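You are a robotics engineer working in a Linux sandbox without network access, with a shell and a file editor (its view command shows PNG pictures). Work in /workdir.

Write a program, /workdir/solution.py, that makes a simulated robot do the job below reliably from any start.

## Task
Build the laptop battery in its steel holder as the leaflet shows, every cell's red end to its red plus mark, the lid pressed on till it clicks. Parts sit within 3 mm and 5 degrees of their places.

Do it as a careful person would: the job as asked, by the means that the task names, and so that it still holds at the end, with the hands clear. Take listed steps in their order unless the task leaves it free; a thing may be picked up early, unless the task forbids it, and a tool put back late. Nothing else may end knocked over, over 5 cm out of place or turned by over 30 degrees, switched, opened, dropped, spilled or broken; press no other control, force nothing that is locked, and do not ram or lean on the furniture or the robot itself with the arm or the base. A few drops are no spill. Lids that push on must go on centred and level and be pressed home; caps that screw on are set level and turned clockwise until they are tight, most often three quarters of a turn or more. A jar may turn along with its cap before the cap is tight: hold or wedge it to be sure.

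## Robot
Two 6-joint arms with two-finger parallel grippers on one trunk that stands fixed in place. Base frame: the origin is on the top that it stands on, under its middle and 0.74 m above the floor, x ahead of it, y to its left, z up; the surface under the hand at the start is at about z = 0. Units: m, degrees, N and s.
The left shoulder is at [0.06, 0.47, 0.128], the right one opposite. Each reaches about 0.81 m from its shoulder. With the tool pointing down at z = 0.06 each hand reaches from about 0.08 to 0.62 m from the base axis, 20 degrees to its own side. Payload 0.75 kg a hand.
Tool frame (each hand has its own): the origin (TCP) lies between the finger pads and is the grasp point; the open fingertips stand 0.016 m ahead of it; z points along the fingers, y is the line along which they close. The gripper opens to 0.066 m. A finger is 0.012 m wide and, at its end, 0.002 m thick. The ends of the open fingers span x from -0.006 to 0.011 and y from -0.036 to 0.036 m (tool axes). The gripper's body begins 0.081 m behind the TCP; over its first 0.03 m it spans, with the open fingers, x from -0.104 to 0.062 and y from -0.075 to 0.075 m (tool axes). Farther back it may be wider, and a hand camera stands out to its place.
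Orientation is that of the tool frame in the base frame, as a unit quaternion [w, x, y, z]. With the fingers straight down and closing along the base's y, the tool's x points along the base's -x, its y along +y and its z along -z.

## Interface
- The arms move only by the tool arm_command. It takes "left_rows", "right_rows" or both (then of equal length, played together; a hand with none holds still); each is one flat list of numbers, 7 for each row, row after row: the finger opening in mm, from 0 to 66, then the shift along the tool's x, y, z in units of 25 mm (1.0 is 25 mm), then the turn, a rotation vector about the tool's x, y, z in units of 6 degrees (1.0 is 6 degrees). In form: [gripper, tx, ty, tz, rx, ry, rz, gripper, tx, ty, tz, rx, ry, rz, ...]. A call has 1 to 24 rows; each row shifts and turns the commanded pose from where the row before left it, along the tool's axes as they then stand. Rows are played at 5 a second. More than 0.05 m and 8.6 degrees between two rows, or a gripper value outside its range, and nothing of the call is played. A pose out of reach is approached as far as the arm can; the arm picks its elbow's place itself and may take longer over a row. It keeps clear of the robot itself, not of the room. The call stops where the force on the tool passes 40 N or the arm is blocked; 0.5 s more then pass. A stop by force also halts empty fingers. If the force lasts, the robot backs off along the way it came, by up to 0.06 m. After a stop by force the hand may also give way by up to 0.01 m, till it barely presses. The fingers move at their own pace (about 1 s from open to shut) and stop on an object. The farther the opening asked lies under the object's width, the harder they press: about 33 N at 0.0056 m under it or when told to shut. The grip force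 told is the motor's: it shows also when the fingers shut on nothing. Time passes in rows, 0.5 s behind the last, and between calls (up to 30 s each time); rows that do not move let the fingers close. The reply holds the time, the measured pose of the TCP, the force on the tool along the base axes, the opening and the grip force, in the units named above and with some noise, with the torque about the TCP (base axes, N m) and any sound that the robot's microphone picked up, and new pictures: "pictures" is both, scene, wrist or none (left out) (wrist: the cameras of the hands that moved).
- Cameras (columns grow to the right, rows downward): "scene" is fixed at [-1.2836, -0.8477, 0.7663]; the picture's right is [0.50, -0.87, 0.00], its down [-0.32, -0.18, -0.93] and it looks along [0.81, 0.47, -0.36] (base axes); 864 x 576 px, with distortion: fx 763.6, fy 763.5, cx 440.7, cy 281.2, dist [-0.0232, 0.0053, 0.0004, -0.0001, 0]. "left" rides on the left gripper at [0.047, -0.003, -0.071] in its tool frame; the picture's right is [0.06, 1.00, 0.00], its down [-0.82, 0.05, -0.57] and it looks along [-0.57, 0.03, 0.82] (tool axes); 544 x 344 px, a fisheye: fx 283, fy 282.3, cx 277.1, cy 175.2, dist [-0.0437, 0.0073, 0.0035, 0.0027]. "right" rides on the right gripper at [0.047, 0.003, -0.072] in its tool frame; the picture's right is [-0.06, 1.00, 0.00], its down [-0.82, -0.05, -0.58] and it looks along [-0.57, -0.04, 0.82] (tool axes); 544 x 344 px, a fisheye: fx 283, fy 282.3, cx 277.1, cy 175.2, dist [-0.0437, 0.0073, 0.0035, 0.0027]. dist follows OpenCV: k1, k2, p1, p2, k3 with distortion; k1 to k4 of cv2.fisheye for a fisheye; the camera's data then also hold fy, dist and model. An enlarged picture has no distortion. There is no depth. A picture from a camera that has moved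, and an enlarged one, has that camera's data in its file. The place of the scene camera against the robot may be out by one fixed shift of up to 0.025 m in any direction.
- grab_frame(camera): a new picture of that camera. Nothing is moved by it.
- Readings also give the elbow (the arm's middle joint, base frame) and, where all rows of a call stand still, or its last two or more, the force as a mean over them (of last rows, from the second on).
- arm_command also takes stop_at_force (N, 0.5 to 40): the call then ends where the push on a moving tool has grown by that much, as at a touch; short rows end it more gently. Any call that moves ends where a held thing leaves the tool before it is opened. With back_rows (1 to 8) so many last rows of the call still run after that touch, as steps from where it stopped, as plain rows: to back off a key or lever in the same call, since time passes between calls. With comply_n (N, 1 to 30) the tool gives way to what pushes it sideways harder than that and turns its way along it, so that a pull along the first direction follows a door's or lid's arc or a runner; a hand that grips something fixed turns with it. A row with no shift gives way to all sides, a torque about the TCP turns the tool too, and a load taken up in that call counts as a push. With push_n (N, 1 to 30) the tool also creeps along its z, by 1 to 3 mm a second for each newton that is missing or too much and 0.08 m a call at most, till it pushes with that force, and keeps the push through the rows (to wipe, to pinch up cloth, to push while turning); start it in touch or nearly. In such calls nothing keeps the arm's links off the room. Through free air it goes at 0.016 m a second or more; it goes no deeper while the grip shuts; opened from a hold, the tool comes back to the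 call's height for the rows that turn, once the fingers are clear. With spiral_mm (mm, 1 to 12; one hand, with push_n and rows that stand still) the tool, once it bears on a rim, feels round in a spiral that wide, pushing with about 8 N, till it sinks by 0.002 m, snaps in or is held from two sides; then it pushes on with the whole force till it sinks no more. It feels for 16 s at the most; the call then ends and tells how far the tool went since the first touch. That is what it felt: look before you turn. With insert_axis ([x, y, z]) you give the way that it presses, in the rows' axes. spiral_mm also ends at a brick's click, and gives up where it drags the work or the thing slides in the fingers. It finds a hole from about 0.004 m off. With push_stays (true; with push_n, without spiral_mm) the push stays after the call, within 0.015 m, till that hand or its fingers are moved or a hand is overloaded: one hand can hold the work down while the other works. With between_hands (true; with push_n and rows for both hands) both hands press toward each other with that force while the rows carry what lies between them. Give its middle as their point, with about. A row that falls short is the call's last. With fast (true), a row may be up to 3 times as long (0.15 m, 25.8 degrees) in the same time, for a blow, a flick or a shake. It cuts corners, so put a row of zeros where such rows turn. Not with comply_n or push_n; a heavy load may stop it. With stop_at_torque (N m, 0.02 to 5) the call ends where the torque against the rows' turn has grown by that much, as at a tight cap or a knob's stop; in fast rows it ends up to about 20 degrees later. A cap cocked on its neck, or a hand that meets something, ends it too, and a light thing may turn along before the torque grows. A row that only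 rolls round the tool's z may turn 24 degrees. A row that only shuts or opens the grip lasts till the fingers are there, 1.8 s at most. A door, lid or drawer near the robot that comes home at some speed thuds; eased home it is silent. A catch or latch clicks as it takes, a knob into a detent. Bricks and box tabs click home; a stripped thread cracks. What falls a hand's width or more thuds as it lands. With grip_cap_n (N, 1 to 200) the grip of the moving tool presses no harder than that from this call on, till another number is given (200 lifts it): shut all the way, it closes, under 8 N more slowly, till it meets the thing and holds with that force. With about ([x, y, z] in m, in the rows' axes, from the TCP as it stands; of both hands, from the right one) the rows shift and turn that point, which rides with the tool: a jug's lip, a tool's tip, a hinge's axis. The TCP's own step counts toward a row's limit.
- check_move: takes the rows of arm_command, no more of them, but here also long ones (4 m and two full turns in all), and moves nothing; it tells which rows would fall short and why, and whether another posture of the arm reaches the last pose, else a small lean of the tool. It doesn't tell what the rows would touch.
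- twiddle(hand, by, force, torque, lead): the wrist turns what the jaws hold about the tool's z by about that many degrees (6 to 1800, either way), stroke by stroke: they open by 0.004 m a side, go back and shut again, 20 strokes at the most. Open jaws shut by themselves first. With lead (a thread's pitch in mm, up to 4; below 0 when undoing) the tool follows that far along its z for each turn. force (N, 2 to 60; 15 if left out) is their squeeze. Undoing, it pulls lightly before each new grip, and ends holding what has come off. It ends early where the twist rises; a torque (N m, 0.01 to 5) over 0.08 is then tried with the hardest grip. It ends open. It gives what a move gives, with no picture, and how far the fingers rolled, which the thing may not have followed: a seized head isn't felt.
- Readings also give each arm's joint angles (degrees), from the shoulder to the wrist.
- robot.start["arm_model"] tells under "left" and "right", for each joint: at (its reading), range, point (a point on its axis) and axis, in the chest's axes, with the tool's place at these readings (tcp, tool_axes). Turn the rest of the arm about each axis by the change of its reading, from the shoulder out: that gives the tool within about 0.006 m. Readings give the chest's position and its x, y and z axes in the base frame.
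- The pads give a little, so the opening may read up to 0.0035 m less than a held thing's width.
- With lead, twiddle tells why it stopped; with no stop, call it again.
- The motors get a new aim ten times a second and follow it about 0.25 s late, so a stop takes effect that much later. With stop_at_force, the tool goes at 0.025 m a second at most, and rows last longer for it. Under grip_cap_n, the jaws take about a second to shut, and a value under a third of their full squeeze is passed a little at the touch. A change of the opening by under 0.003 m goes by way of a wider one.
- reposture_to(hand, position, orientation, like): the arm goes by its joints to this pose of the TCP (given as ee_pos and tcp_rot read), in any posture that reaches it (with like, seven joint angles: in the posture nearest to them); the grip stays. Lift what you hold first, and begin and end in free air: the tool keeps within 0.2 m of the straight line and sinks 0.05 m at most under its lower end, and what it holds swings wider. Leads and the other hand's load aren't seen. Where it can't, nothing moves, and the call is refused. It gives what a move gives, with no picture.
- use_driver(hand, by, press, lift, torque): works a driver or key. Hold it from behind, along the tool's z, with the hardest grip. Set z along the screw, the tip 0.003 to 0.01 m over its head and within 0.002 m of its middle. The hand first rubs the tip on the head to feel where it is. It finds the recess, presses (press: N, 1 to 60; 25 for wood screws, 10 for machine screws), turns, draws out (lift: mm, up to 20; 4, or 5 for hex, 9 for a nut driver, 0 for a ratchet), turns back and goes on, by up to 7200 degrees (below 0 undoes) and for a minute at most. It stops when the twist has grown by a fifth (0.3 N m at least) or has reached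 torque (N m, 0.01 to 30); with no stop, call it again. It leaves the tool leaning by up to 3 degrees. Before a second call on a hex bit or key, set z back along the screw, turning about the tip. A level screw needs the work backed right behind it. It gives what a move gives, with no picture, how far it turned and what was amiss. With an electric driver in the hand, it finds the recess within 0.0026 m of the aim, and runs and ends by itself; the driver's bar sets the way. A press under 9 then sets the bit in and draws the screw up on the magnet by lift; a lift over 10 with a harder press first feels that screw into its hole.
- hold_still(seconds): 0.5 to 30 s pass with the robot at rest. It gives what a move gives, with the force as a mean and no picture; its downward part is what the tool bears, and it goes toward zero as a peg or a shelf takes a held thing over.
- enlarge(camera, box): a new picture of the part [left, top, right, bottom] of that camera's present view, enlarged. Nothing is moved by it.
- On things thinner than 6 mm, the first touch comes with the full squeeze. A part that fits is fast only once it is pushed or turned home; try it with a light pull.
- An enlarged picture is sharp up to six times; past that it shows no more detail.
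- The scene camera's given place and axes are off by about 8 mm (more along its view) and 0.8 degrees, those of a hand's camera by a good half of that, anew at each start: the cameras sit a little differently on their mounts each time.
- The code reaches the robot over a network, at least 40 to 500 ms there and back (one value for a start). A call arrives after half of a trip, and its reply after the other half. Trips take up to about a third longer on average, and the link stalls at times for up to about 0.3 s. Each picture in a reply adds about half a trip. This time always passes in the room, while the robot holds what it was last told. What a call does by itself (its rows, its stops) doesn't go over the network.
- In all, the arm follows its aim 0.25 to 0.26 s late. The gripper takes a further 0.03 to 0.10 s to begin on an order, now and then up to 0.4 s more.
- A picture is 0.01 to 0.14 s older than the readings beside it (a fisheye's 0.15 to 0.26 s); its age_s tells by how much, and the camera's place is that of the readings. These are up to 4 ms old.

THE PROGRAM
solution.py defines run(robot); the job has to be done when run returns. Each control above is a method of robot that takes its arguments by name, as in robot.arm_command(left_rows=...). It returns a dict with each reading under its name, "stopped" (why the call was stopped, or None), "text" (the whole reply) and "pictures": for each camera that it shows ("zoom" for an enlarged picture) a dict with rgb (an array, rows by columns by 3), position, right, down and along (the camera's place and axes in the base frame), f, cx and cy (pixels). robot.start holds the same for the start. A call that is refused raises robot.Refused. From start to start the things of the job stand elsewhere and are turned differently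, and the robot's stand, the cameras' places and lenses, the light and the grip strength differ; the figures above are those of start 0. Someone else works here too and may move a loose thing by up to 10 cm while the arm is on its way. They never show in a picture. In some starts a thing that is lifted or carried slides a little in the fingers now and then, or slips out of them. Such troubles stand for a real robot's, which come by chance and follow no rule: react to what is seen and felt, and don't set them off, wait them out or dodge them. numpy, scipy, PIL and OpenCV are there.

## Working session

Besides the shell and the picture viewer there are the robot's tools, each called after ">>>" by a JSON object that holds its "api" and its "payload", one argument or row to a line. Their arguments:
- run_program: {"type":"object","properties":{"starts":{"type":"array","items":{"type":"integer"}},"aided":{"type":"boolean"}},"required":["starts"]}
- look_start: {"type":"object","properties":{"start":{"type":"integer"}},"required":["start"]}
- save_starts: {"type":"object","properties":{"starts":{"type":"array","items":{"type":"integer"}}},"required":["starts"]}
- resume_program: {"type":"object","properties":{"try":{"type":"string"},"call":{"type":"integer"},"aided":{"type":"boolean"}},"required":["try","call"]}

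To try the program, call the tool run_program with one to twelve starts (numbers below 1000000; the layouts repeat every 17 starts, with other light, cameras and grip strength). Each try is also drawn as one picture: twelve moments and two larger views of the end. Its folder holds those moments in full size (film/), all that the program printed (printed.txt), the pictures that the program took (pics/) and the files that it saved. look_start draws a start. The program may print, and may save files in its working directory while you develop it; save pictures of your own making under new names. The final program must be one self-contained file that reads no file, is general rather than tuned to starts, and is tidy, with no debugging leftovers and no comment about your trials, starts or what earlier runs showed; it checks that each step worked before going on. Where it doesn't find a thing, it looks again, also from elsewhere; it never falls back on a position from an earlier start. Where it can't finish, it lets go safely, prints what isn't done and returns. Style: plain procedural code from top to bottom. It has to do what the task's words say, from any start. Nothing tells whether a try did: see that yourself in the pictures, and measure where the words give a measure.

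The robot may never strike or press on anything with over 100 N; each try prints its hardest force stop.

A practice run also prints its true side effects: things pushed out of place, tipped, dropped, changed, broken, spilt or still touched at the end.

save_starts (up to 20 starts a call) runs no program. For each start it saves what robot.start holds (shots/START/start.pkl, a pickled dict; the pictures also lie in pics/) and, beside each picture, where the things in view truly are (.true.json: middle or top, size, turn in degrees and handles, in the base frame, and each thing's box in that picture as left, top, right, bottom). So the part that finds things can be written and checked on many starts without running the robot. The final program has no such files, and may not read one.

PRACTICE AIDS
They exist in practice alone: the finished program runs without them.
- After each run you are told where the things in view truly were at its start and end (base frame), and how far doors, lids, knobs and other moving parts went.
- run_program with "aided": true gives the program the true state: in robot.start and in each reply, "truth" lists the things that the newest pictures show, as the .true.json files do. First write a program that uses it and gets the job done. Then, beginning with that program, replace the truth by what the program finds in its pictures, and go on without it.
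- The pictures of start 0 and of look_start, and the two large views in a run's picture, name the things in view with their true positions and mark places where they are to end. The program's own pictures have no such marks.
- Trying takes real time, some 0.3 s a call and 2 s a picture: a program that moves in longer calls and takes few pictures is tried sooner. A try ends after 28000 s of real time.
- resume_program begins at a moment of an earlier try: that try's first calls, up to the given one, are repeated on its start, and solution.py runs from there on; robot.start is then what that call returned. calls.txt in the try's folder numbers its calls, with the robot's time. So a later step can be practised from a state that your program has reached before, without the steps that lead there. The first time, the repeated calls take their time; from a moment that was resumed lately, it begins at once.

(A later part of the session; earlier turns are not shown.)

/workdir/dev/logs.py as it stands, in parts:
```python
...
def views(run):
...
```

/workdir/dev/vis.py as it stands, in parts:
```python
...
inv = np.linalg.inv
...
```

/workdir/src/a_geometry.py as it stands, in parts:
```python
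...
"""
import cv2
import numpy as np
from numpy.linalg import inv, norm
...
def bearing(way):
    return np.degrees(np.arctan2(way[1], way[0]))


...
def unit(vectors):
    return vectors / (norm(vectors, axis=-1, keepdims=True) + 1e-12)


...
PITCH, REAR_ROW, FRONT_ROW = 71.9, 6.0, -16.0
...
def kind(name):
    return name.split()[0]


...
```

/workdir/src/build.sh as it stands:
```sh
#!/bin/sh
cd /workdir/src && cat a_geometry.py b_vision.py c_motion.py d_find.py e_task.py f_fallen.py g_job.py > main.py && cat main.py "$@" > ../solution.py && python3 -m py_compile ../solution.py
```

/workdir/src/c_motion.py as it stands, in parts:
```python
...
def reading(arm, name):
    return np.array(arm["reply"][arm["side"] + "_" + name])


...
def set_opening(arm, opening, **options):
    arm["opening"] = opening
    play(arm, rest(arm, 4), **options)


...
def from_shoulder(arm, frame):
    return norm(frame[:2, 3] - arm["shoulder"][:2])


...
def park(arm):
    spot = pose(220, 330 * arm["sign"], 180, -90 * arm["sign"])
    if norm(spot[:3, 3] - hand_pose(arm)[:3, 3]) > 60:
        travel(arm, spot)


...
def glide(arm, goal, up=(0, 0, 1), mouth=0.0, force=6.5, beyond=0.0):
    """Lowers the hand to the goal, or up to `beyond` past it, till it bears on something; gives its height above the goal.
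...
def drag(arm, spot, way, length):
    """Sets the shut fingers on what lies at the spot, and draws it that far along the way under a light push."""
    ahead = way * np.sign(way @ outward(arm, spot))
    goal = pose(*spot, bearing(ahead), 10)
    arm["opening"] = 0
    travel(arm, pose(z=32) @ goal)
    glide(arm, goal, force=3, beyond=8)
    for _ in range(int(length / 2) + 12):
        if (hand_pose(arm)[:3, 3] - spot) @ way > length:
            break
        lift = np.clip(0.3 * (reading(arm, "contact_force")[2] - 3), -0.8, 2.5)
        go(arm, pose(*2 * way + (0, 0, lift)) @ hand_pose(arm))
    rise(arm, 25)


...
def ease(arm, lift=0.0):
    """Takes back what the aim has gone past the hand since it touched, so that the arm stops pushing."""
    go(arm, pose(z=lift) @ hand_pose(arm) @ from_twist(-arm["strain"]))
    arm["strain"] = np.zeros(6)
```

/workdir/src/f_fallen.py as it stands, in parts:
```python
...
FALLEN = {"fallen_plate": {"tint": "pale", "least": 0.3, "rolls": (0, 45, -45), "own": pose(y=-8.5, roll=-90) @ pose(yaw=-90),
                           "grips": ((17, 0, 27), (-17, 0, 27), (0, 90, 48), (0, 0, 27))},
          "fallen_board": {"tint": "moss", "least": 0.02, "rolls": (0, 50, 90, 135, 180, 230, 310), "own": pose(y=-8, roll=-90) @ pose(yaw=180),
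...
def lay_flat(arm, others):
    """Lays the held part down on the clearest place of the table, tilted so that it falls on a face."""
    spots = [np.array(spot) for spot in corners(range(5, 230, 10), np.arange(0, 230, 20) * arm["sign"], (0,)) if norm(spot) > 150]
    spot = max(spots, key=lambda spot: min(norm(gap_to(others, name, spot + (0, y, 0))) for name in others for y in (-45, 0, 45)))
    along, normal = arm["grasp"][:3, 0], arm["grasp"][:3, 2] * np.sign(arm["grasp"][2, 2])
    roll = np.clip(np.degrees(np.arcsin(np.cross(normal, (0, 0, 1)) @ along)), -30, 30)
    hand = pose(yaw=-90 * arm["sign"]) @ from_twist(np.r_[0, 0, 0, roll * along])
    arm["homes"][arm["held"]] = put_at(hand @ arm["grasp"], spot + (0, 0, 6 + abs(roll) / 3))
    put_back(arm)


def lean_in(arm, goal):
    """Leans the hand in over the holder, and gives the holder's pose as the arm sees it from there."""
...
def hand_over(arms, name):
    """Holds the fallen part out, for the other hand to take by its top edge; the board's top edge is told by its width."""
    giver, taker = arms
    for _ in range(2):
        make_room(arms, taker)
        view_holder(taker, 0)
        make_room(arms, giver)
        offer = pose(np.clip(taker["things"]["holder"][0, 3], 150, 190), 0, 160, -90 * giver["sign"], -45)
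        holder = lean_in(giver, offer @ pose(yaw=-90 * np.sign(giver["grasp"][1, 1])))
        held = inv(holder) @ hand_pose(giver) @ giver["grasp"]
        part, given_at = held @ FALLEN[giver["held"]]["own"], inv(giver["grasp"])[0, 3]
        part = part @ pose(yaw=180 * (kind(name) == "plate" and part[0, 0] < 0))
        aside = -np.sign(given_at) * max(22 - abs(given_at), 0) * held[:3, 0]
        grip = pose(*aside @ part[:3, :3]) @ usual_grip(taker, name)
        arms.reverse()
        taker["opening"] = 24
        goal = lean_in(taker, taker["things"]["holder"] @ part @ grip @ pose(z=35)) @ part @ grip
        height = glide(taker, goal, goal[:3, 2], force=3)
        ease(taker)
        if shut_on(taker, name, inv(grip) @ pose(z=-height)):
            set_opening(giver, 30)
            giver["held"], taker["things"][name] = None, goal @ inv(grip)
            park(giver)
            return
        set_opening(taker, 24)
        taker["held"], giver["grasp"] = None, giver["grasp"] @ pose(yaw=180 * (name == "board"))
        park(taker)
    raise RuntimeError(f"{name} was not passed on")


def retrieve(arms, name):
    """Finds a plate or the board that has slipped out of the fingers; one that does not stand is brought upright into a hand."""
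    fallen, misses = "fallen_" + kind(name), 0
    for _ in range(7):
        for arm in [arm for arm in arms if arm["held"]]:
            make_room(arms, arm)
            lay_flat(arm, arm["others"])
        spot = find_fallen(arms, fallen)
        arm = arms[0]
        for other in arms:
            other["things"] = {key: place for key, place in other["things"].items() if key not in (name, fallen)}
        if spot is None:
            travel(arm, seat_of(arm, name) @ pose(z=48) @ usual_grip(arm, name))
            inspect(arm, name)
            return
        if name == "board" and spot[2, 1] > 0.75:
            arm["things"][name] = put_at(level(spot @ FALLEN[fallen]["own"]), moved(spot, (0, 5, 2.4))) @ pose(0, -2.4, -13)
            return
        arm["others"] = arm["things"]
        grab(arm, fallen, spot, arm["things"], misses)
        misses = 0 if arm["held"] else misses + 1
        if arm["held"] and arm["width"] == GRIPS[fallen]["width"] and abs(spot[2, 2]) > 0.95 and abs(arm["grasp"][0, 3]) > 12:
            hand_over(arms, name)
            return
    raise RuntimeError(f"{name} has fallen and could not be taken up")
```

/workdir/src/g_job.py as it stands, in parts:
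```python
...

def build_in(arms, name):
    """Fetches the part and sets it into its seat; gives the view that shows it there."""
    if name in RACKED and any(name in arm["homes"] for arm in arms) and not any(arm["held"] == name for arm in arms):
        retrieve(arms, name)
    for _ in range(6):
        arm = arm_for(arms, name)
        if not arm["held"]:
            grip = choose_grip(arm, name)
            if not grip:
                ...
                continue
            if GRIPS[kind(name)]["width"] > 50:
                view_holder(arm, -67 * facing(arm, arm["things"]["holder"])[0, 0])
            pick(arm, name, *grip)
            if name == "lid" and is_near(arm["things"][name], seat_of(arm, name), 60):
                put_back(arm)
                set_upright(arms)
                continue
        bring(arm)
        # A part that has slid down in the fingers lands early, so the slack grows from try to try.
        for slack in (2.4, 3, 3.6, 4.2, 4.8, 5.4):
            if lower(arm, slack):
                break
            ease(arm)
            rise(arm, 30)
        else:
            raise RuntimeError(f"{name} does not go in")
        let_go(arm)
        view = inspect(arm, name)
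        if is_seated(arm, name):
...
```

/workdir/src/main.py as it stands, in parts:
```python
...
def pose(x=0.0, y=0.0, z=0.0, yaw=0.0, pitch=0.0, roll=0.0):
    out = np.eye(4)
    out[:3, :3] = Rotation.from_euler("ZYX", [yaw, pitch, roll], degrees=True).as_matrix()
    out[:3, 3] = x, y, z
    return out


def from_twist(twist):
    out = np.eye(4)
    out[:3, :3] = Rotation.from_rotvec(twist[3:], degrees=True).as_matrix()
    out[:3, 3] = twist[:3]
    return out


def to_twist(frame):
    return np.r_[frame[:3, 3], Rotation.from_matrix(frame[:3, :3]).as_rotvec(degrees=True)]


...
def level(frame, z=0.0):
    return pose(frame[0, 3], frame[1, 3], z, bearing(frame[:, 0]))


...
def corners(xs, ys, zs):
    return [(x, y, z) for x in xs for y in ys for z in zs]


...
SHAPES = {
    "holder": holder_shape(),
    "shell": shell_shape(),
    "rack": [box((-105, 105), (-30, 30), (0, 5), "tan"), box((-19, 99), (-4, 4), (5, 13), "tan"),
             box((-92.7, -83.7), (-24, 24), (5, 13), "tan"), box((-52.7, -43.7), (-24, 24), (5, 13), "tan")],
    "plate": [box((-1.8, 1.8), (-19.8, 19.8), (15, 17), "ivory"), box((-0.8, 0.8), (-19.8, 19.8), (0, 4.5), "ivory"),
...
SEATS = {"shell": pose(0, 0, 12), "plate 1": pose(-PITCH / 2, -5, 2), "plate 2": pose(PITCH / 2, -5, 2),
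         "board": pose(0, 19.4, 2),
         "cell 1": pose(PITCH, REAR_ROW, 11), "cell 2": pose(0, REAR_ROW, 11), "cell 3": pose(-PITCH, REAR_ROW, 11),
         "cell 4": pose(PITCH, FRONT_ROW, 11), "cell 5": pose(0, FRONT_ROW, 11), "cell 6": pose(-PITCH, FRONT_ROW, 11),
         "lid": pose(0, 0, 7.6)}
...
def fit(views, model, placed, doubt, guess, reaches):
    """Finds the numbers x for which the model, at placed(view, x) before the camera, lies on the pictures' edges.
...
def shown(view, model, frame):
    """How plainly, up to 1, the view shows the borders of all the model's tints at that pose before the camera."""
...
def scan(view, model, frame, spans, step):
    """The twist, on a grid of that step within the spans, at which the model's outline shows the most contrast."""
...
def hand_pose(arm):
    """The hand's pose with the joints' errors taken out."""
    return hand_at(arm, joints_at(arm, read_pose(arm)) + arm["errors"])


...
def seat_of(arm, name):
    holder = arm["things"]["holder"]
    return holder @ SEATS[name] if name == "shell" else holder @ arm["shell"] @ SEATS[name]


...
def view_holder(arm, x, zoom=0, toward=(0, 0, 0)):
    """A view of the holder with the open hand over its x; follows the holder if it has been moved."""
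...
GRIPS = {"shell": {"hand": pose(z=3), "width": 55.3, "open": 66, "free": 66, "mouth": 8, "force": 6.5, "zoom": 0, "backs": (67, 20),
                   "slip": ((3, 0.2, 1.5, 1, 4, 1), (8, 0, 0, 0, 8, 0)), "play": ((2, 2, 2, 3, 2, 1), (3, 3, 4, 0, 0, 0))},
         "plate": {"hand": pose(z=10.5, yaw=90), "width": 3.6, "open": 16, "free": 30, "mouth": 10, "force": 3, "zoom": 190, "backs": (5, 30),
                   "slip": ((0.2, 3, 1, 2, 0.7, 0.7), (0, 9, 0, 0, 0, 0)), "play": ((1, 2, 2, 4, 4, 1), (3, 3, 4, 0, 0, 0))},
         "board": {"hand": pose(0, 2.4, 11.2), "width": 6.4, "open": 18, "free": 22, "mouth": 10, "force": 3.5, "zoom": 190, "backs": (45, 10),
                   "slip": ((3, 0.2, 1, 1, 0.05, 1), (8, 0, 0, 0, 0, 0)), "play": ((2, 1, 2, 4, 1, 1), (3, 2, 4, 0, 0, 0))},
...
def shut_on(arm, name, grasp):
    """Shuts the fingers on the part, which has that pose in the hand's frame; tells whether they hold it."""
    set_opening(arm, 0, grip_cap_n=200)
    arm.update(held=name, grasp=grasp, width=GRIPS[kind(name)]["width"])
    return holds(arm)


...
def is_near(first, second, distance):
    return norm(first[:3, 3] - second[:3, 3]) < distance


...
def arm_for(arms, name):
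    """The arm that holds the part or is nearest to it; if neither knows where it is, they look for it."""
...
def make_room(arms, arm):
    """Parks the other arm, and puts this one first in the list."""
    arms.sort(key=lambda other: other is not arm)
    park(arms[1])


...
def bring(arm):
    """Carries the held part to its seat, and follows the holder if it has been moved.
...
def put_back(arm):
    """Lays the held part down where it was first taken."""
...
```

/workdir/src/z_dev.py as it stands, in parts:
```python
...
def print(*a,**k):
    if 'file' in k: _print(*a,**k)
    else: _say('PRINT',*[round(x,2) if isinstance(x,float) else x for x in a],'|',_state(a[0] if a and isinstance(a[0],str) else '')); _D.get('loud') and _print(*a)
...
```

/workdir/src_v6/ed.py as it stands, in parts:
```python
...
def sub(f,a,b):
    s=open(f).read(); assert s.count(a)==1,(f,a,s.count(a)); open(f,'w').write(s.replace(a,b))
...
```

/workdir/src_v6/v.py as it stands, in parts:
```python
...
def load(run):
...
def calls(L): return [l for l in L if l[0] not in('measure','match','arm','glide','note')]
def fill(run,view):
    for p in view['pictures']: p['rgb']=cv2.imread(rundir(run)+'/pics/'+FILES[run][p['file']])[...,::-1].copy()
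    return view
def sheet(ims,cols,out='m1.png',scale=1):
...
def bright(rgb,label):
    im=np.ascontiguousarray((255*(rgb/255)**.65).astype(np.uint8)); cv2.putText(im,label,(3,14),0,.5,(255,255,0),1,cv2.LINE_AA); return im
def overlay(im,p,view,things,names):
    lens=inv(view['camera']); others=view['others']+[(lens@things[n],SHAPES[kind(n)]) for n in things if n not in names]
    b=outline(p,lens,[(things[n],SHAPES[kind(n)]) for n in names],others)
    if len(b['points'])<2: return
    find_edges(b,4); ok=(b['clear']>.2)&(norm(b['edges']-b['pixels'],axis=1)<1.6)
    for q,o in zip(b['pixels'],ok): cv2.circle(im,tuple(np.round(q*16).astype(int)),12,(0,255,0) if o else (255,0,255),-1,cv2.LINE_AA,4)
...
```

View /workdir/pics/m1.png

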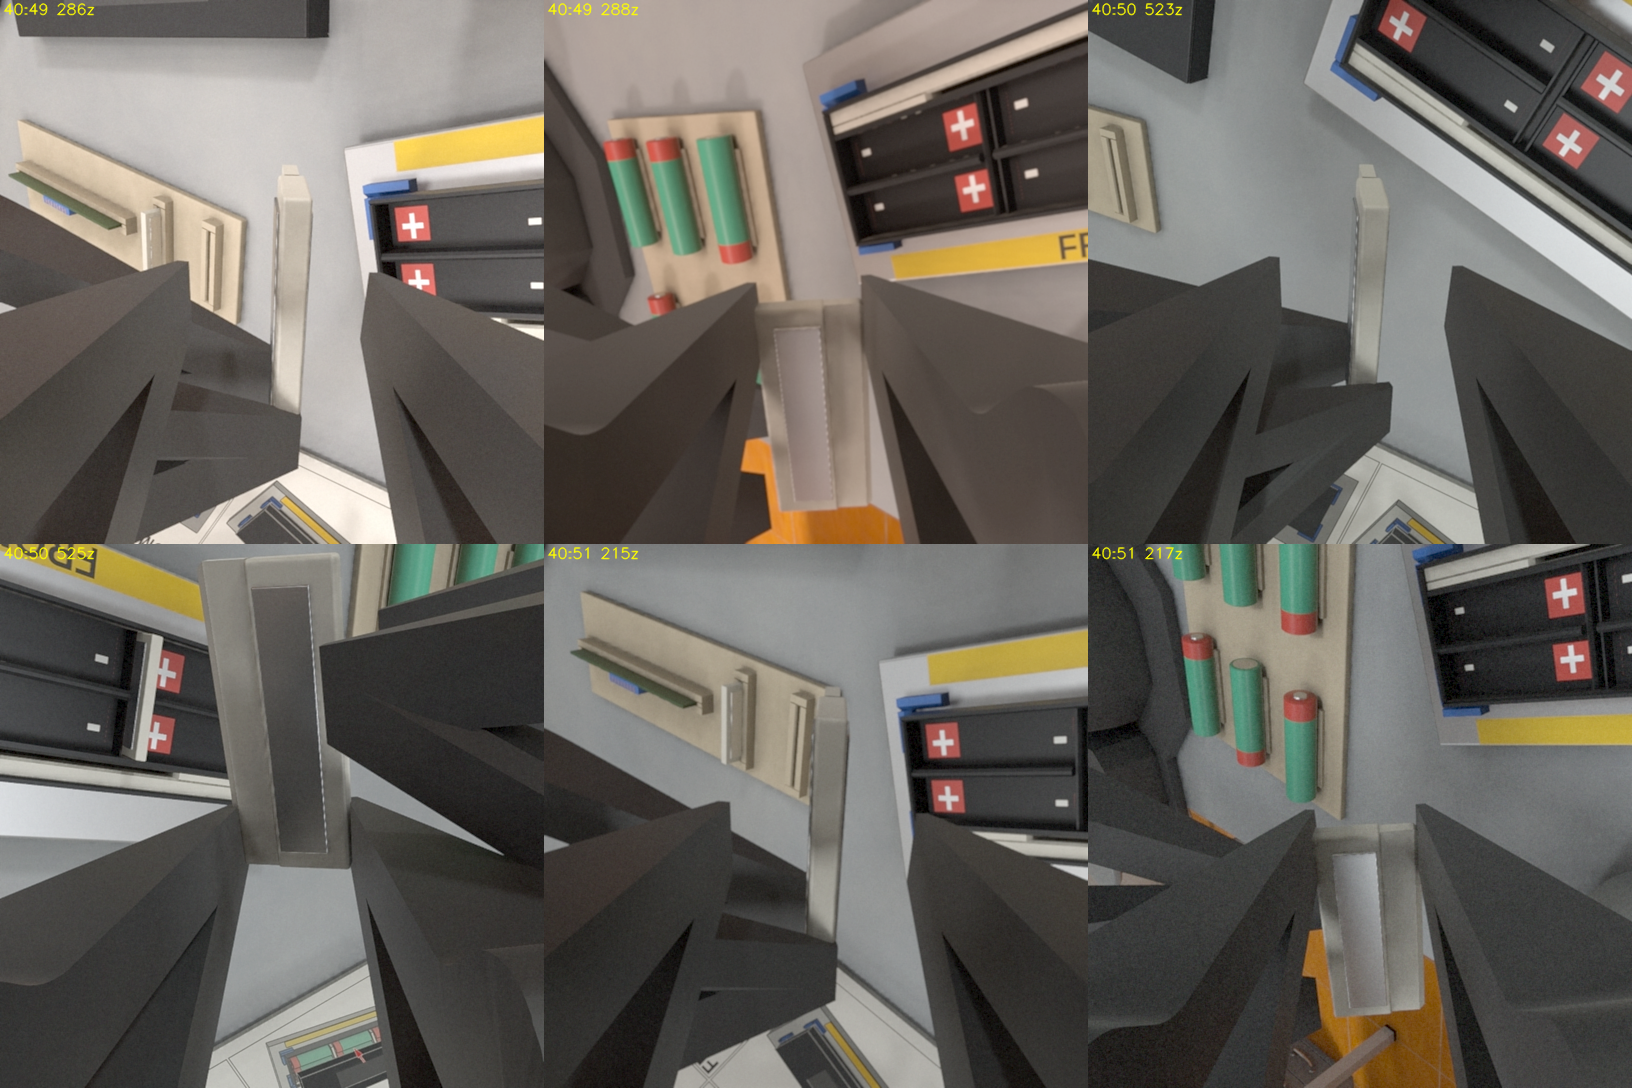

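```bash
cd /workdir/src; cat > ht.py <<'EOF'
from v import *
for a in sys.argv[1:]:
    if ':' in a: run=a; L=load(run); C=calls(L); continue
    g=[k for t,k,r in L if t=='glide' and k['n']==int(a)][0]; s=g['arm']['side']; o='left' if s=='right' else 'right'
    print(run,a)
    for n in range(g['n0'],g['n']+3):
        r=C[n][2]; arm=dict(g['arm'],reply=r)
        print(n,to_twist(inv(g['goal'])@hand_pose(arm))[:3].round(1),r[s+'_contact_force'],r[s+'_joint angles'][1:6:2],'|',r[o+'_contact_force'],r[o+'_ee_pos'])
EOF
python3 -W ignore ht.py 40:49 283 40:50 520
```

```text
40:49 283
269 [ 3.7 -2.2 37.5] [-0.1, 1.7, 0.3] [-4.9, 110.1, 34.6] | [-0.2, -0.9, 0.6] [0.1473, -0.013, 0.1744]
270 [ 1.1 -4.6 35.6] [-0.7, 1.2, -0.3] [-4.7, 110.1, 34.0] | [0.3, -1.0, -0.2] [0.1472, -0.0128, 0.1745]
271 [-0.1 -5.5 32.9] [-0.4, 0.5, 0.6] [-4.3, 110.1, 33.4] | [-0.8, -0.9, 0.4] [0.1471, -0.0127, 0.1746]
272 [-0.2 -2.  29.8] [-0.2, -0.3, 1.1] [-4.1, 110.7, 32.6] | [-0.6, -0.9, -0.8] [0.1471, -0.0127, 0.1746]
273 [ 0.6 -1.3 28. ] [-0.4, -0.3, 1.9] [-3.9, 111.0, 31.9] | [-0.1, -1.2, 0.3] [0.1471, -0.0126, 0.1746]
274 [ 1.  -0.3 25.7] [-0.3, 0.2, 0.4] [-3.7, 111.2, 31.5] | [0.2, -2.1, 0.7] [0.147, -0.0125, 0.1747]
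275 [ 0.1  0.2 23. ] [0.1, -0.5, 0.4] [-3.3, 111.2, 31.3] | [-0.3, -0.4, 0.0] [0.147, -0.0125, 0.1747]
276 [ 0.4  1.8 20.1] [0.2, 0.6, 1.2] [-2.9, 111.2, 31.0] | [0.2, -0.2, 0.1] [0.147, -0.0124, 0.1747]
277 [ 0.2  3.2 17.4] [-0.2, 1.7, 0.3] [-2.4, 111.2, 30.9] | [0.1, -0.4, 0.2] [0.147, -0.0123, 0.1747]
278 [-0.9  4.2 14.6] [-1.1, 1.7, 0.1] [-2.0, 111.1, 30.9] | [-0.1, -0.7, 0.1] [0.1469, -0.0123, 0.1747]
279 [-0.8  2.  12.8] [-0.7, 2.4, -1.2] [-1.5, 110.5, 30.9] | [0.3, -1.1, 0.4] [0.1471, -0.0123, 0.1749]
280 [-0.6 -0.4 12.2] [-0.1, 2.2, -1.0] [-1.2, 110.1, 30.9] | [0.4, -0.4, 0.1] [0.1471, -0.0123, 0.1749]
281 [-0.2 -0.2 11. ] [-1.2, 2.3, 0.0] [-1.0, 110.0, 30.9] | [-0.1, -0.6, -0.2] [0.1471, -0.0123, 0.175]
282 [-0.1  0.6  9.4] [-0.9, 4.1, -0.3] [-0.8, 110.0, 30.8] | [0.2, -2.5, 0.6] [0.147, -0.0123, 0.1749]
283 [-0.   0.6  8.8] [0.1, 4.8, 0.8] [-0.7, 109.9, 30.8] | [0.1, -4.4, 0.1] [0.1471, -0.0127, 0.1744]
284 [-0.   0.7  8.7] [-0.1, 3.4, 0.5] [-0.7, 109.9, 30.8] | [-0.9, -3.5, 0.4] [0.1469, -0.0125, 0.1741]
285 [-0.   0.5  8.8] [0.2, 3.6, -0.3] [-0.7, 109.9, 30.8] | [-1.2, -2.5, 0.5] [0.1469, -0.0125, 0.1741]
40:50 520
505 [ 2.1 -2.1 38.2] [-0.4, 1.9, -0.9] [0.4, 96.2, 54.2] | [-0.6, -1.2, 0.8] [0.1565, -0.0097, 0.1747]
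506 [ 0.8 -3.  36.9] [-0.1, 0.6, -0.1] [0.6, 96.2, 54.0] | [0.1, -0.4, 0.1] [0.1564, -0.0096, 0.1747]
507 [ 1.4 -5.9 35.9] [-0.3, -0.3, 1.0] [0.7, 96.2, 53.2] | [-0.2, -1.6, 0.4] [0.1563, -0.0096, 0.1747]
508 [ 0.9 -1.3 30.7] [-0.8, -0.6, 1.5] [0.7, 97.4, 52.1] | [0.7, -0.7, 0.2] [0.1565, -0.0094, 0.1747]
509 [ 0.9 -1.1 28.6] [0.5, -0.2, 0.4] [0.7, 97.9, 51.4] | [0.1, 0.3, 0.3] [0.1564, -0.0094, 0.1747]
510 [-0.1 -0.6 26.8] [0.4, 0.1, 0.7] [0.9, 97.9, 51.3] | [-0.1, -0.3, -0.4] [0.1564, -0.0093, 0.1747]
511 [-0.3 -0.6 24.9] [0.3, -0.3, 0.8] [1.1, 98.0, 50.8] | [-0.1, -0.1, -0.3] [0.1563, -0.0093, 0.1747]
512 [-0.6 -0.7 22.4] [0.2, -0.3, 0.9] [1.4, 98.1, 50.5] | [-1.2, -1.2, -0.1] [0.1563, -0.0092, 0.1747]
513 [-1.  -0.  20.6] [-0.4, -0.7, 2.1] [1.6, 98.3, 50.3] | [-0.4, 0.4, 0.4] [0.1562, -0.0092, 0.1747]
514 [-1.  -0.1 18.7] [-0.7, 0.2, 0.4] [1.8, 98.3, 50.0] | [0.2, -0.1, 0.2] [0.1562, -0.0091, 0.1747]
515 [ 0.2 -0.  17.4] [0.7, 0.0, 1.1] [1.9, 98.4, 49.7] | [0.4, 0.5, -0.1] [0.1562, -0.0091, 0.1747]
516 [ 0.1  0.7 15.3] [0.2, -0.1, 1.5] [2.1, 98.5, 49.5] | [-0.7, -0.2, -0.6] [0.1561, -0.0091, 0.1746]
517 [ 0.5  0.1 14.1] [0.4, -0.3, 0.8] [2.2, 98.6, 49.2] | [-0.1, 0.2, 0.3] [0.1561, -0.009, 0.1746]
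518 [ 0.4  0.9 11.9] [0.4, 0.9, 0.7] [2.5, 98.6, 49.0] | [0.5, 0.3, -0.3] [0.156, -0.009, 0.1746]
519 [ 0.4  1.4 10.8] [-0.2, 1.2, 0.8] [2.6, 98.6, 49.0] | [0.2, -1.5, -0.6] [0.156, -0.009, 0.1746]
520 [ 0.2  1.5 10.1] [-0.2, 6.2, 1.7] [2.7, 98.6, 48.9] | [1.6, -4.1, -1.2] [0.156, -0.0091, 0.1743]
521 [0.3 1.3 9.9] [0.6, 3.0, 1.3] [2.7, 98.7, 48.9] | [-0.4, -2.8, -0.5] [0.1558, -0.0091, 0.1741]
522 [0.3 1.3 9.7] [0.8, 2.2, 2.2] [2.7, 98.7, 48.8] | [0.1, -2.0, -0.7] [0.1558, -0.0092, 0.174]
```

```bash
cd /workdir/src; grep -A4 "^510 PRINT strip" ../runs/040_start47/dev.txt | cut -c1-200; grep "glide" ../runs/040_start47/dev.txt | sed -n '/^5[23]/p'; cat nv.py; cat > ex.py <<'EOF'
from v import *
# re-run examine's fit offline with other rolls
def refit(run,k,rolls):
    name=k['examine']; views=[fill(run,v) for v in k['out'][2]]; spot=k['spot']; tries=[]
    for z,yaw,roll in corners((6,20),(0,),rolls):
        model,start=[(pose(yaw=yaw,roll=roll),SHAPES[name])],level(spot,z)
        guess=scan(views[0],model,inv(views[0]['camera'])@start,(14,12,0,0,0,6),1.5)
        found=start@from_twist(fit(views,model,lambda view,x:inv(view['camera'])@start@from_twist(x),(12,12,6,15,10,8),guess,(6,4,3,2)))
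        tries.append((np.mean([shown(view,model,inv(view['camera'])@found) for view in views]),found@model[0][0]))
    return max(tries,key=lambda f:f[0]),views
ims=[]
for run in sys.argv[1:]:
    L=load(run)
    for t,k,r in L:
        if t=='note' and isinstance(k,dict) and k.get('examine')=='fallen_plate' and k['out'][0]<.7:
            (s,p),views=refit(run,k,(90,))
            tr=[x['tilt'] for x in k['truth'] if 'plate' in x['name'] and norm(1000*np.array(x['centre'][:2])-k['spot'][:2,3])<25]
            print(run,k['n'],'%.2f %.2f'%(k['out'][0],s),p[:3,3].round(),p[2,:3],tr)
            if tr and len(ims)<6:
                for v in views: im=bright(v['pictures'][1]['rgb'],f"{run} {k['n']}"); overlay(im,v['pictures'][1],v,{'fallen_plate':p},['fallen_plate']); ims.append(im)
sheet(ims,3,scale=.7)
EOF
python3 -W ignore ex.py 40:48 40:47 40:46
```

```text
510 PRINT strip [0.17 0.   0.31] | 
529 glide 18 steps h=0.4 [-0.5  0.3  0.4 -0.3 -0.8 -0. ] [ 1.2 -1.5  8.4]
531 opening (0,) 0.0 20.6
533 opening (48,) 46.800000000000004 0.1
536 measure holder 2 0.97 [-0.1 -0.1 -0.1  0.  -0.  -0. ] 0.2s
529 glide 18 steps h=0.4 [-0.5  0.3  0.4 -0.3 -0.8 -0. ] [ 1.2 -1.5  8.4]
from v import *
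def notes(run,key):
    return [k for t,k,r in load(run) if t=='note' and isinstance(k,dict) and key in k]
if __name__=='__main__':
    run=sys.argv[1]; N=notes(run,sys.argv[2])[::int(sys.argv[3])][:12]
    sheet([bright(fill(run,k['view'])['pictures'][-1]['rgb'],str(i)) for i,k in enumerate(N)],4,scale=.75)
40:48 308 0.23 0.24 [ 178. -194.    4.] [0.06 1.   0.06] []
40:48 316 0.25 0.24 [ 24. 120.  22.] [-0.31  0.95 -0.05] []
40:48 338 0.20 0.21 [ 75. 211.   6.] [-0.01  1.   -0.03] []
40:48 345 0.30 0.15 [ 67. 215.   3.] [-0.01  1.    0.06] []
40:48 351 0.24 0.13 [ 49. 231.  21.] [-0.24  0.96 -0.16] []
40:48 429 0.25 0.19 [ 177. -192.    7.] [ 0.04  1.   -0.05] []
40:48 450 0.21 0.25 [ 70. 210.   5.] [-0.    1.    0.02] []
40:48 456 0.46 0.37 [ -4. 205.   5.] [0.04 1.   0.08] []
40:48 462 0.27 0.15 [ 67. 215.   4.] [ 0.03  1.   -0.07] []
40:48 541 0.27 0.31 [ 177. -194.   24.] [0.   0.97 0.24] []
40:48 562 0.26 0.23 [ 69. 207.  12.] [-0.07  0.99 -0.16] []
40:48 569 0.24 0.23 [ 45. 231.   2.] [-0.38  0.92  0.07] []
40:48 575 0.23 0.23 [ 42. 280.   9.] [-0.33  0.94 -0.09] []
40:47 383 0.61 0.63 [152. -48.  10.] [0.03 1.   0.05] [90]
40:47 442 0.66 0.69 [151. -50.   9.] [0.03 1.   0.06] [89]
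40:47 577 0.27 0.27 [-38. 118.  10.] [0.08 1.   0.02] []
40:46 172 0.21 0.16 [147. 215.   2.] [-0.1   1.    0.01] []
40:46 179 0.43 0.31 [ 75. 201.   2.] [ 0.09  0.97 -0.24] []
40:46 186 0.18 0.14 [142. 265.   6.] [-0.04  1.   -0.07] []
40:46 279 0.22 0.17 [151. 214.   0.] [0.11 0.99 0.09] []
40:46 285 0.36 0.09 [159. 227.   6.] [0.04 0.99 0.11] []
40:46 291 0.18 0.16 [137. 264.   7.] [ 0.02  1.   -0.05] []
40:46 359 0.22 0.16 [147. 212.  11.] [0.18 0.98 0.1 ] []
40:46 365 0.27 0.13 [144. 199.  10.] [-0.02  1.   -0.02] []
40:46 371 0.16 0.14 [144. 263.   6.] [-0.01  1.   -0.08] []
```

View /workdir/pics/m1.png

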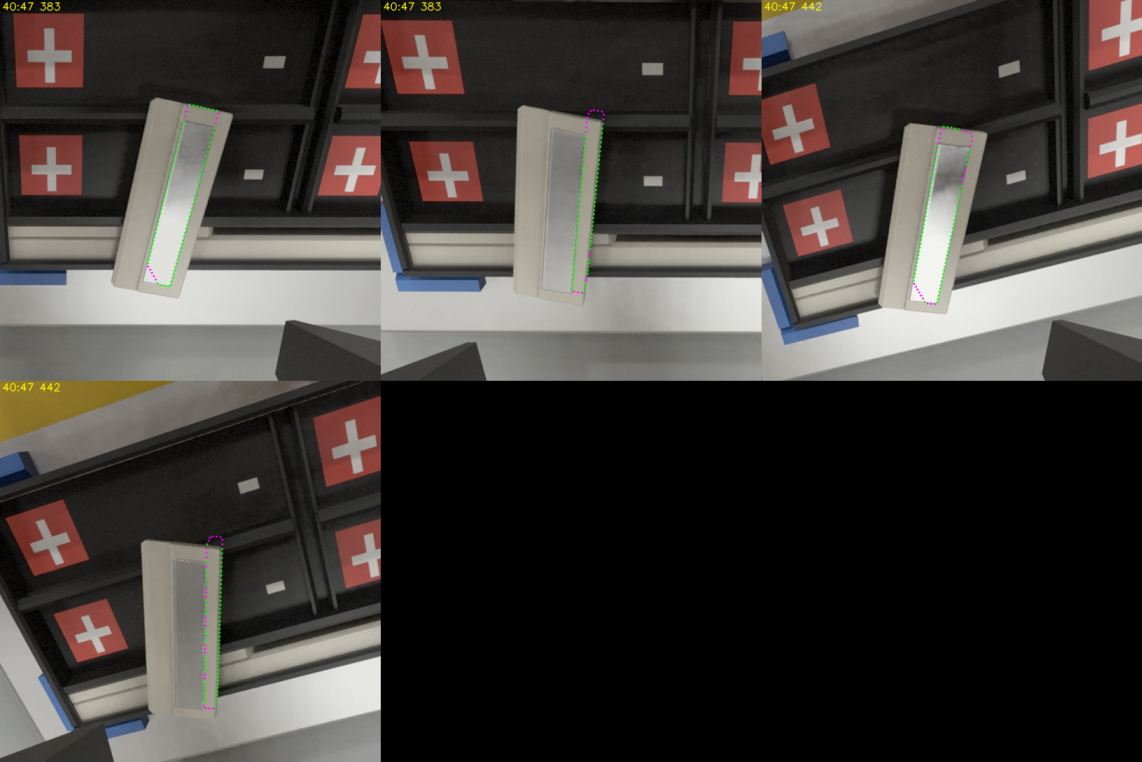

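```bash
cd /workdir/src; cat > hl.py <<'EOF'
from v import *
import json
for s in range(17):
    f=glob.glob(f'../shots/{s}/pics/*scene*.true.json')+glob.glob(f'../shots/{s}/*scene*.true.json')
    T=json.load(open(f[0])); T=T if isinstance(T,list) else T[[k for k in T if isinstance(T[k],list)][0]]
    h=[x for x in T if 'holder' in x['name']]; c=[x for x in T if 'cell' in x['name']]
    if not h: print(s,'-'); continue
    H=pose(*1000*np.array(h[0]['centre']),h[0]['yaw']); sg=-1 if s in(1,9) else 1
    print(s,H[:2,3],h[0]['yaw'],inv(H)[:2,3].round(),round(max(norm((H@SEATS[n])[:2,3]-(60,470*sg)) for n in SEATS if 'cell' in n)))
EOF
python3 -W ignore hl.py; grep -h "calibrate" ../runs/0{2,3}*/dev.txt | awk '{print}' | sed 's/.*\] \[.*\] \[/[/' | awk '{gsub(/\[|\]/," "); print int($1),int($2),int($6)}' | awk '$1<138||$1>175||$2>35||$2<-35' | uniq | head -20; grep "glide" ../runs/032_start44/dev.txt | head -4;  grep "TEXT" ../runs/032_start44/dev.txt | cut -c1-250 | head -5
```

```text
0 [151.  20.] -74.0 [ -22. -151.] 532
1 [178. -45.] 78.0 [  7. 183.] 514
2 [138.   7.] -99.0 [  29. -135.] 540
3 [142.   8.] -76.0 [ -27. -140.] 542
4 [145.  18.] -74.0 [ -23. -144.] 533
5 [129.  31.] -89.0 [  29. -130.] 516
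6 [122.  22.] -88.0 [  18. -123.] 524
7 [147.  21.] -71.0 [ -28. -146.] 531
8 [152.  14.] -96.0 [  30. -150.] 536
9 [165. -52.] 113.0 [112. 132.] 499
10 [157.  23.] -81.0 [  -2. -159.] 530
11 [143.  21.] -101.0 [  48. -136.] 526
12 [142.  12.] -103.0 [  44. -136.] 534
13 [149.  19.] -102.0 [  50. -142.] 529
14 [150.  -2.] -70.0 [ -53. -140.] 554
15 [157.  24.] -72.0 [ -26. -157.] 530
16 [158.  19.] -114.0 [  82. -137.] 524
173 -43 78
183 -43 78
131 1 -100
135 11 -75
135 22 -74
130 31 -88
135 31 -88
121 20 -88
123 25 -87
159 -57 112
168 -53 112
130 30 -88
135 32 -89
120 19 -88
124 25 -87
235 5 -95
238 6 -96
159 -57 112
166 -58 111
207 15 -73
90 glide 15 steps h=0.2 [ 0.1 -0.9  0.2 -0.  -0.5 -0.2] [1.5 0.1 1.3]
167 glide 70 steps h=12.1 [-0.6 -0.2 12.  -0.9  0.1  0.1] [ 0.6 -0.1  0.2]
241 glide 70 steps h=9.6 [-1.1 -0.5  9.5 -0.2 -1.5 -0. ] [-0.2 -0.8 -0.4]
315 glide 70 steps h=12.7 [-1.3  0.6 12.7  0.1 -1.4 -0.2] [ 0.3 -0.6 -0.6]
22 TEXT None left hand out of reach, approached as far as the arm can: row 2 (row 2: the arm would meet the robot's body; short by 0.023 m and 0.0 degrees)
```

```bash
cd /workdir/src; python3 - <<'EOF'
from ed import *
sub('c_motion.py','''    goal = pose(*spot, bearing(ahead), 10)
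''','''    off_mast = np.cross((0, 0, 1), unit(spot)) * np.clip(85 - norm(spot) / 2, 0, 22)
    goal = pose(*spot) @ from_twist(np.r_[0, 0, 0, off_mast]) @ pose(yaw=bearing(ahead), pitch=10)
''')
sub('g_job.py','''def build_in(arms, name):''','''def shift_holder(arms):
    """Pushes the holder a little if it stands too near the mast, or too far aside for an arm; tells whether it had to."""
    first = arms[0]["things"]["holder"]
    turn = pose(yaw=180 * (first[0, 1] < 0))
    for count in range(8):
        holder = arms[0]["things"]["holder"] @ turn
        mast = inv(holder)[:3, 3]
        far = [arm["sign"] for arm in arms for name in SEATS if name in arm["things"] and name not in arm["built"]
               and from_shoulder(arm, seat_of(arms[0], name)) > 580]
        if np.hypot(max(abs(mast[0]) - PITCH, 0), mast[1]) < 114:
            push = pose(105 if bearing((inv(first @ turn) @ holder)[:, 0]) < 0 else -105, -58, 0, 90)
        elif far:
            push = pose(135 * far[0], 0, 0, 90 + 90 * far[0])
        else:
            return count > 0
        if not is_near(first, holder, 40):
            break
        if arms[0]["held"]:
            put_back(arms[0])
        make_room(arms, max(arms, key=lambda arm: -arm["sign"] * push[0, 3]))
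        view_holder(arms[0], 0)
        push = arms[0]["things"]["holder"] @ turn @ push
        drag(arms[0], push[:3, 3], push[:3, 0], 18 if far else 28)
        view_holder(arms[0], 0)
        print("pushed holder", to_twist(arms[0]["things"]["holder"]).round())
    raise RuntimeError("the holder stands out of reach")


def build_in(arms, name):''')
sub('g_job.py','''        retrieve(arms, name)
    for _ in range(6):
        arm = arm_for(arms, name)
''','''        retrieve(arms, name)
    for _ in range(6):
        shift_holder(arms)
        arm = arm_for(arms, name)
''')
sub('g_job.py','''        bring(arm)
''','''        bring(arm)
        if shift_holder(arms):
            continue
''')
sub('f_fallen.py','((17, 0, 27), (-17, 0, 27), (0, 90, 48)','((14, 0, 27), (-14, 0, 27), (0, 90, 48)')
sub('f_fallen.py','abs(arm["grasp"][0, 3]) > 12','abs(arm["grasp"][0, 3]) > 10')
sub('f_fallen.py','0, 160, -90 * giver["sign"], -45)','0, 180, -90 * giver["sign"], -49)')
sub('f_fallen.py','max(22 - abs(given_at), 0)','max(21 - abs(given_at), 0)')
sub('f_fallen.py','''        taker["opening"] = 24
        goal = lean_in(taker, taker["things"]["holder"] @ part @ grip @ pose(z=35)) @ part @ grip
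        height = glide(taker, goal, goal[:3, 2], force=3)
        ease(taker)
        if shut_on(taker, name, inv(grip) @ pose(z=-height)):
            set_opening(giver, 30)
            giver["held"], taker["things"][name] = None, goal @ inv(grip)
            park(giver)
            return
        set_opening(taker, 24)
        taker["held"], giver["grasp"] = None, giver["grasp"] @ pose(yaw=180 * (name == "board"))
''','''        taker["opening"] = 22
        # Square to each other, the two hands would touch.
        aim = min((part @ grip @ pose(roll=roll) for roll in (-8, 8)), key=lambda hand: hand[2, 2])
        goal = lean_in(taker, taker["things"]["holder"] @ aim @ pose(z=35)) @ aim
        height = glide(taker, goal, goal[:3, 2], force=3)
        ease(taker)
        with suppress(RuntimeError):  # the part may leave the giver's fingers by itself
            set_opening(taker, 0)
        if 1000 * reading(taker, "opening") > GRIPS[kind(name)]["width"] - 2.4:
            set_opening(giver, 26)
            giver["held"], taker["things"][name] = None, goal @ inv(grip)
            shut_on(taker, name, inv(grip) @ pose(z=-height))
            park(giver)
            return
        set_opening(taker, 22)
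        giver["grasp"] = giver["grasp"] @ pose(yaw=180 * (name == "board"))
''')
sub('a_geometry.py','import cv2\n','from contextlib import suppress\n\nimport cv2\n')
sub('f_fallen.py','if norm(spot) > 150]','if norm(spot) > 190]')
EOF
./build.sh z_dev.py; sed -n 60,90p ../runs/040_start50/dev.txt >/dev/null; grep "PRINT\|END" ../runs/040_start50/dev.txt | tail -12 | cut -c1-160
```

```text
825 PRINT lean_in right [26.1 26.3 56.3] [ 0.   2.   0.6 -0.2  0.2  0. ] [-2.1  1.6 -0.5]
829 PRINT lean_in left [  5.7  42.2 -99.7] [ 0.4  0.6  0.7 -0.2 -0.3  0.5] [-1.3  0.3 -1. ]
853 PRINT trouble stopped in row 3 (right hand): the held thing left the tool; the commanded pose is now the measured one | 
856 PRINT lay_flat
860 PRINT trouble the hand cannot get there | 
892 PRINT fallen_board 0.76 [228. 339.   1.   0.   0. 103.] [0.03 0.13 0.99] | 
918 PRINT hand_over
926 PRINT lean_in left [25.8 26.1 54.9] [-1.6  0.8  0.8  0.1 -0.5 -0.2] [-1.6 -2.4 -0.9]
930 PRINT lean_in right [  18.3   46.5 -117.7] [-2.2  1.3  1.3  0.3  0.5 -0.4] [-0.1 -0.2 -1.4]
994 PRINT board seated [-1.3  0.   1.2  0.5 -0.1 -0.2] 1.4 | (1,2,z23,t0)
996 PRINT lid has clicked | 
996 END sh(0,0,z18,t0) pl(1,0,z23,t0) pl(1,-1,z23,t0) bo(1,2,z23,t0) ce ce ce ce ce ce li
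```

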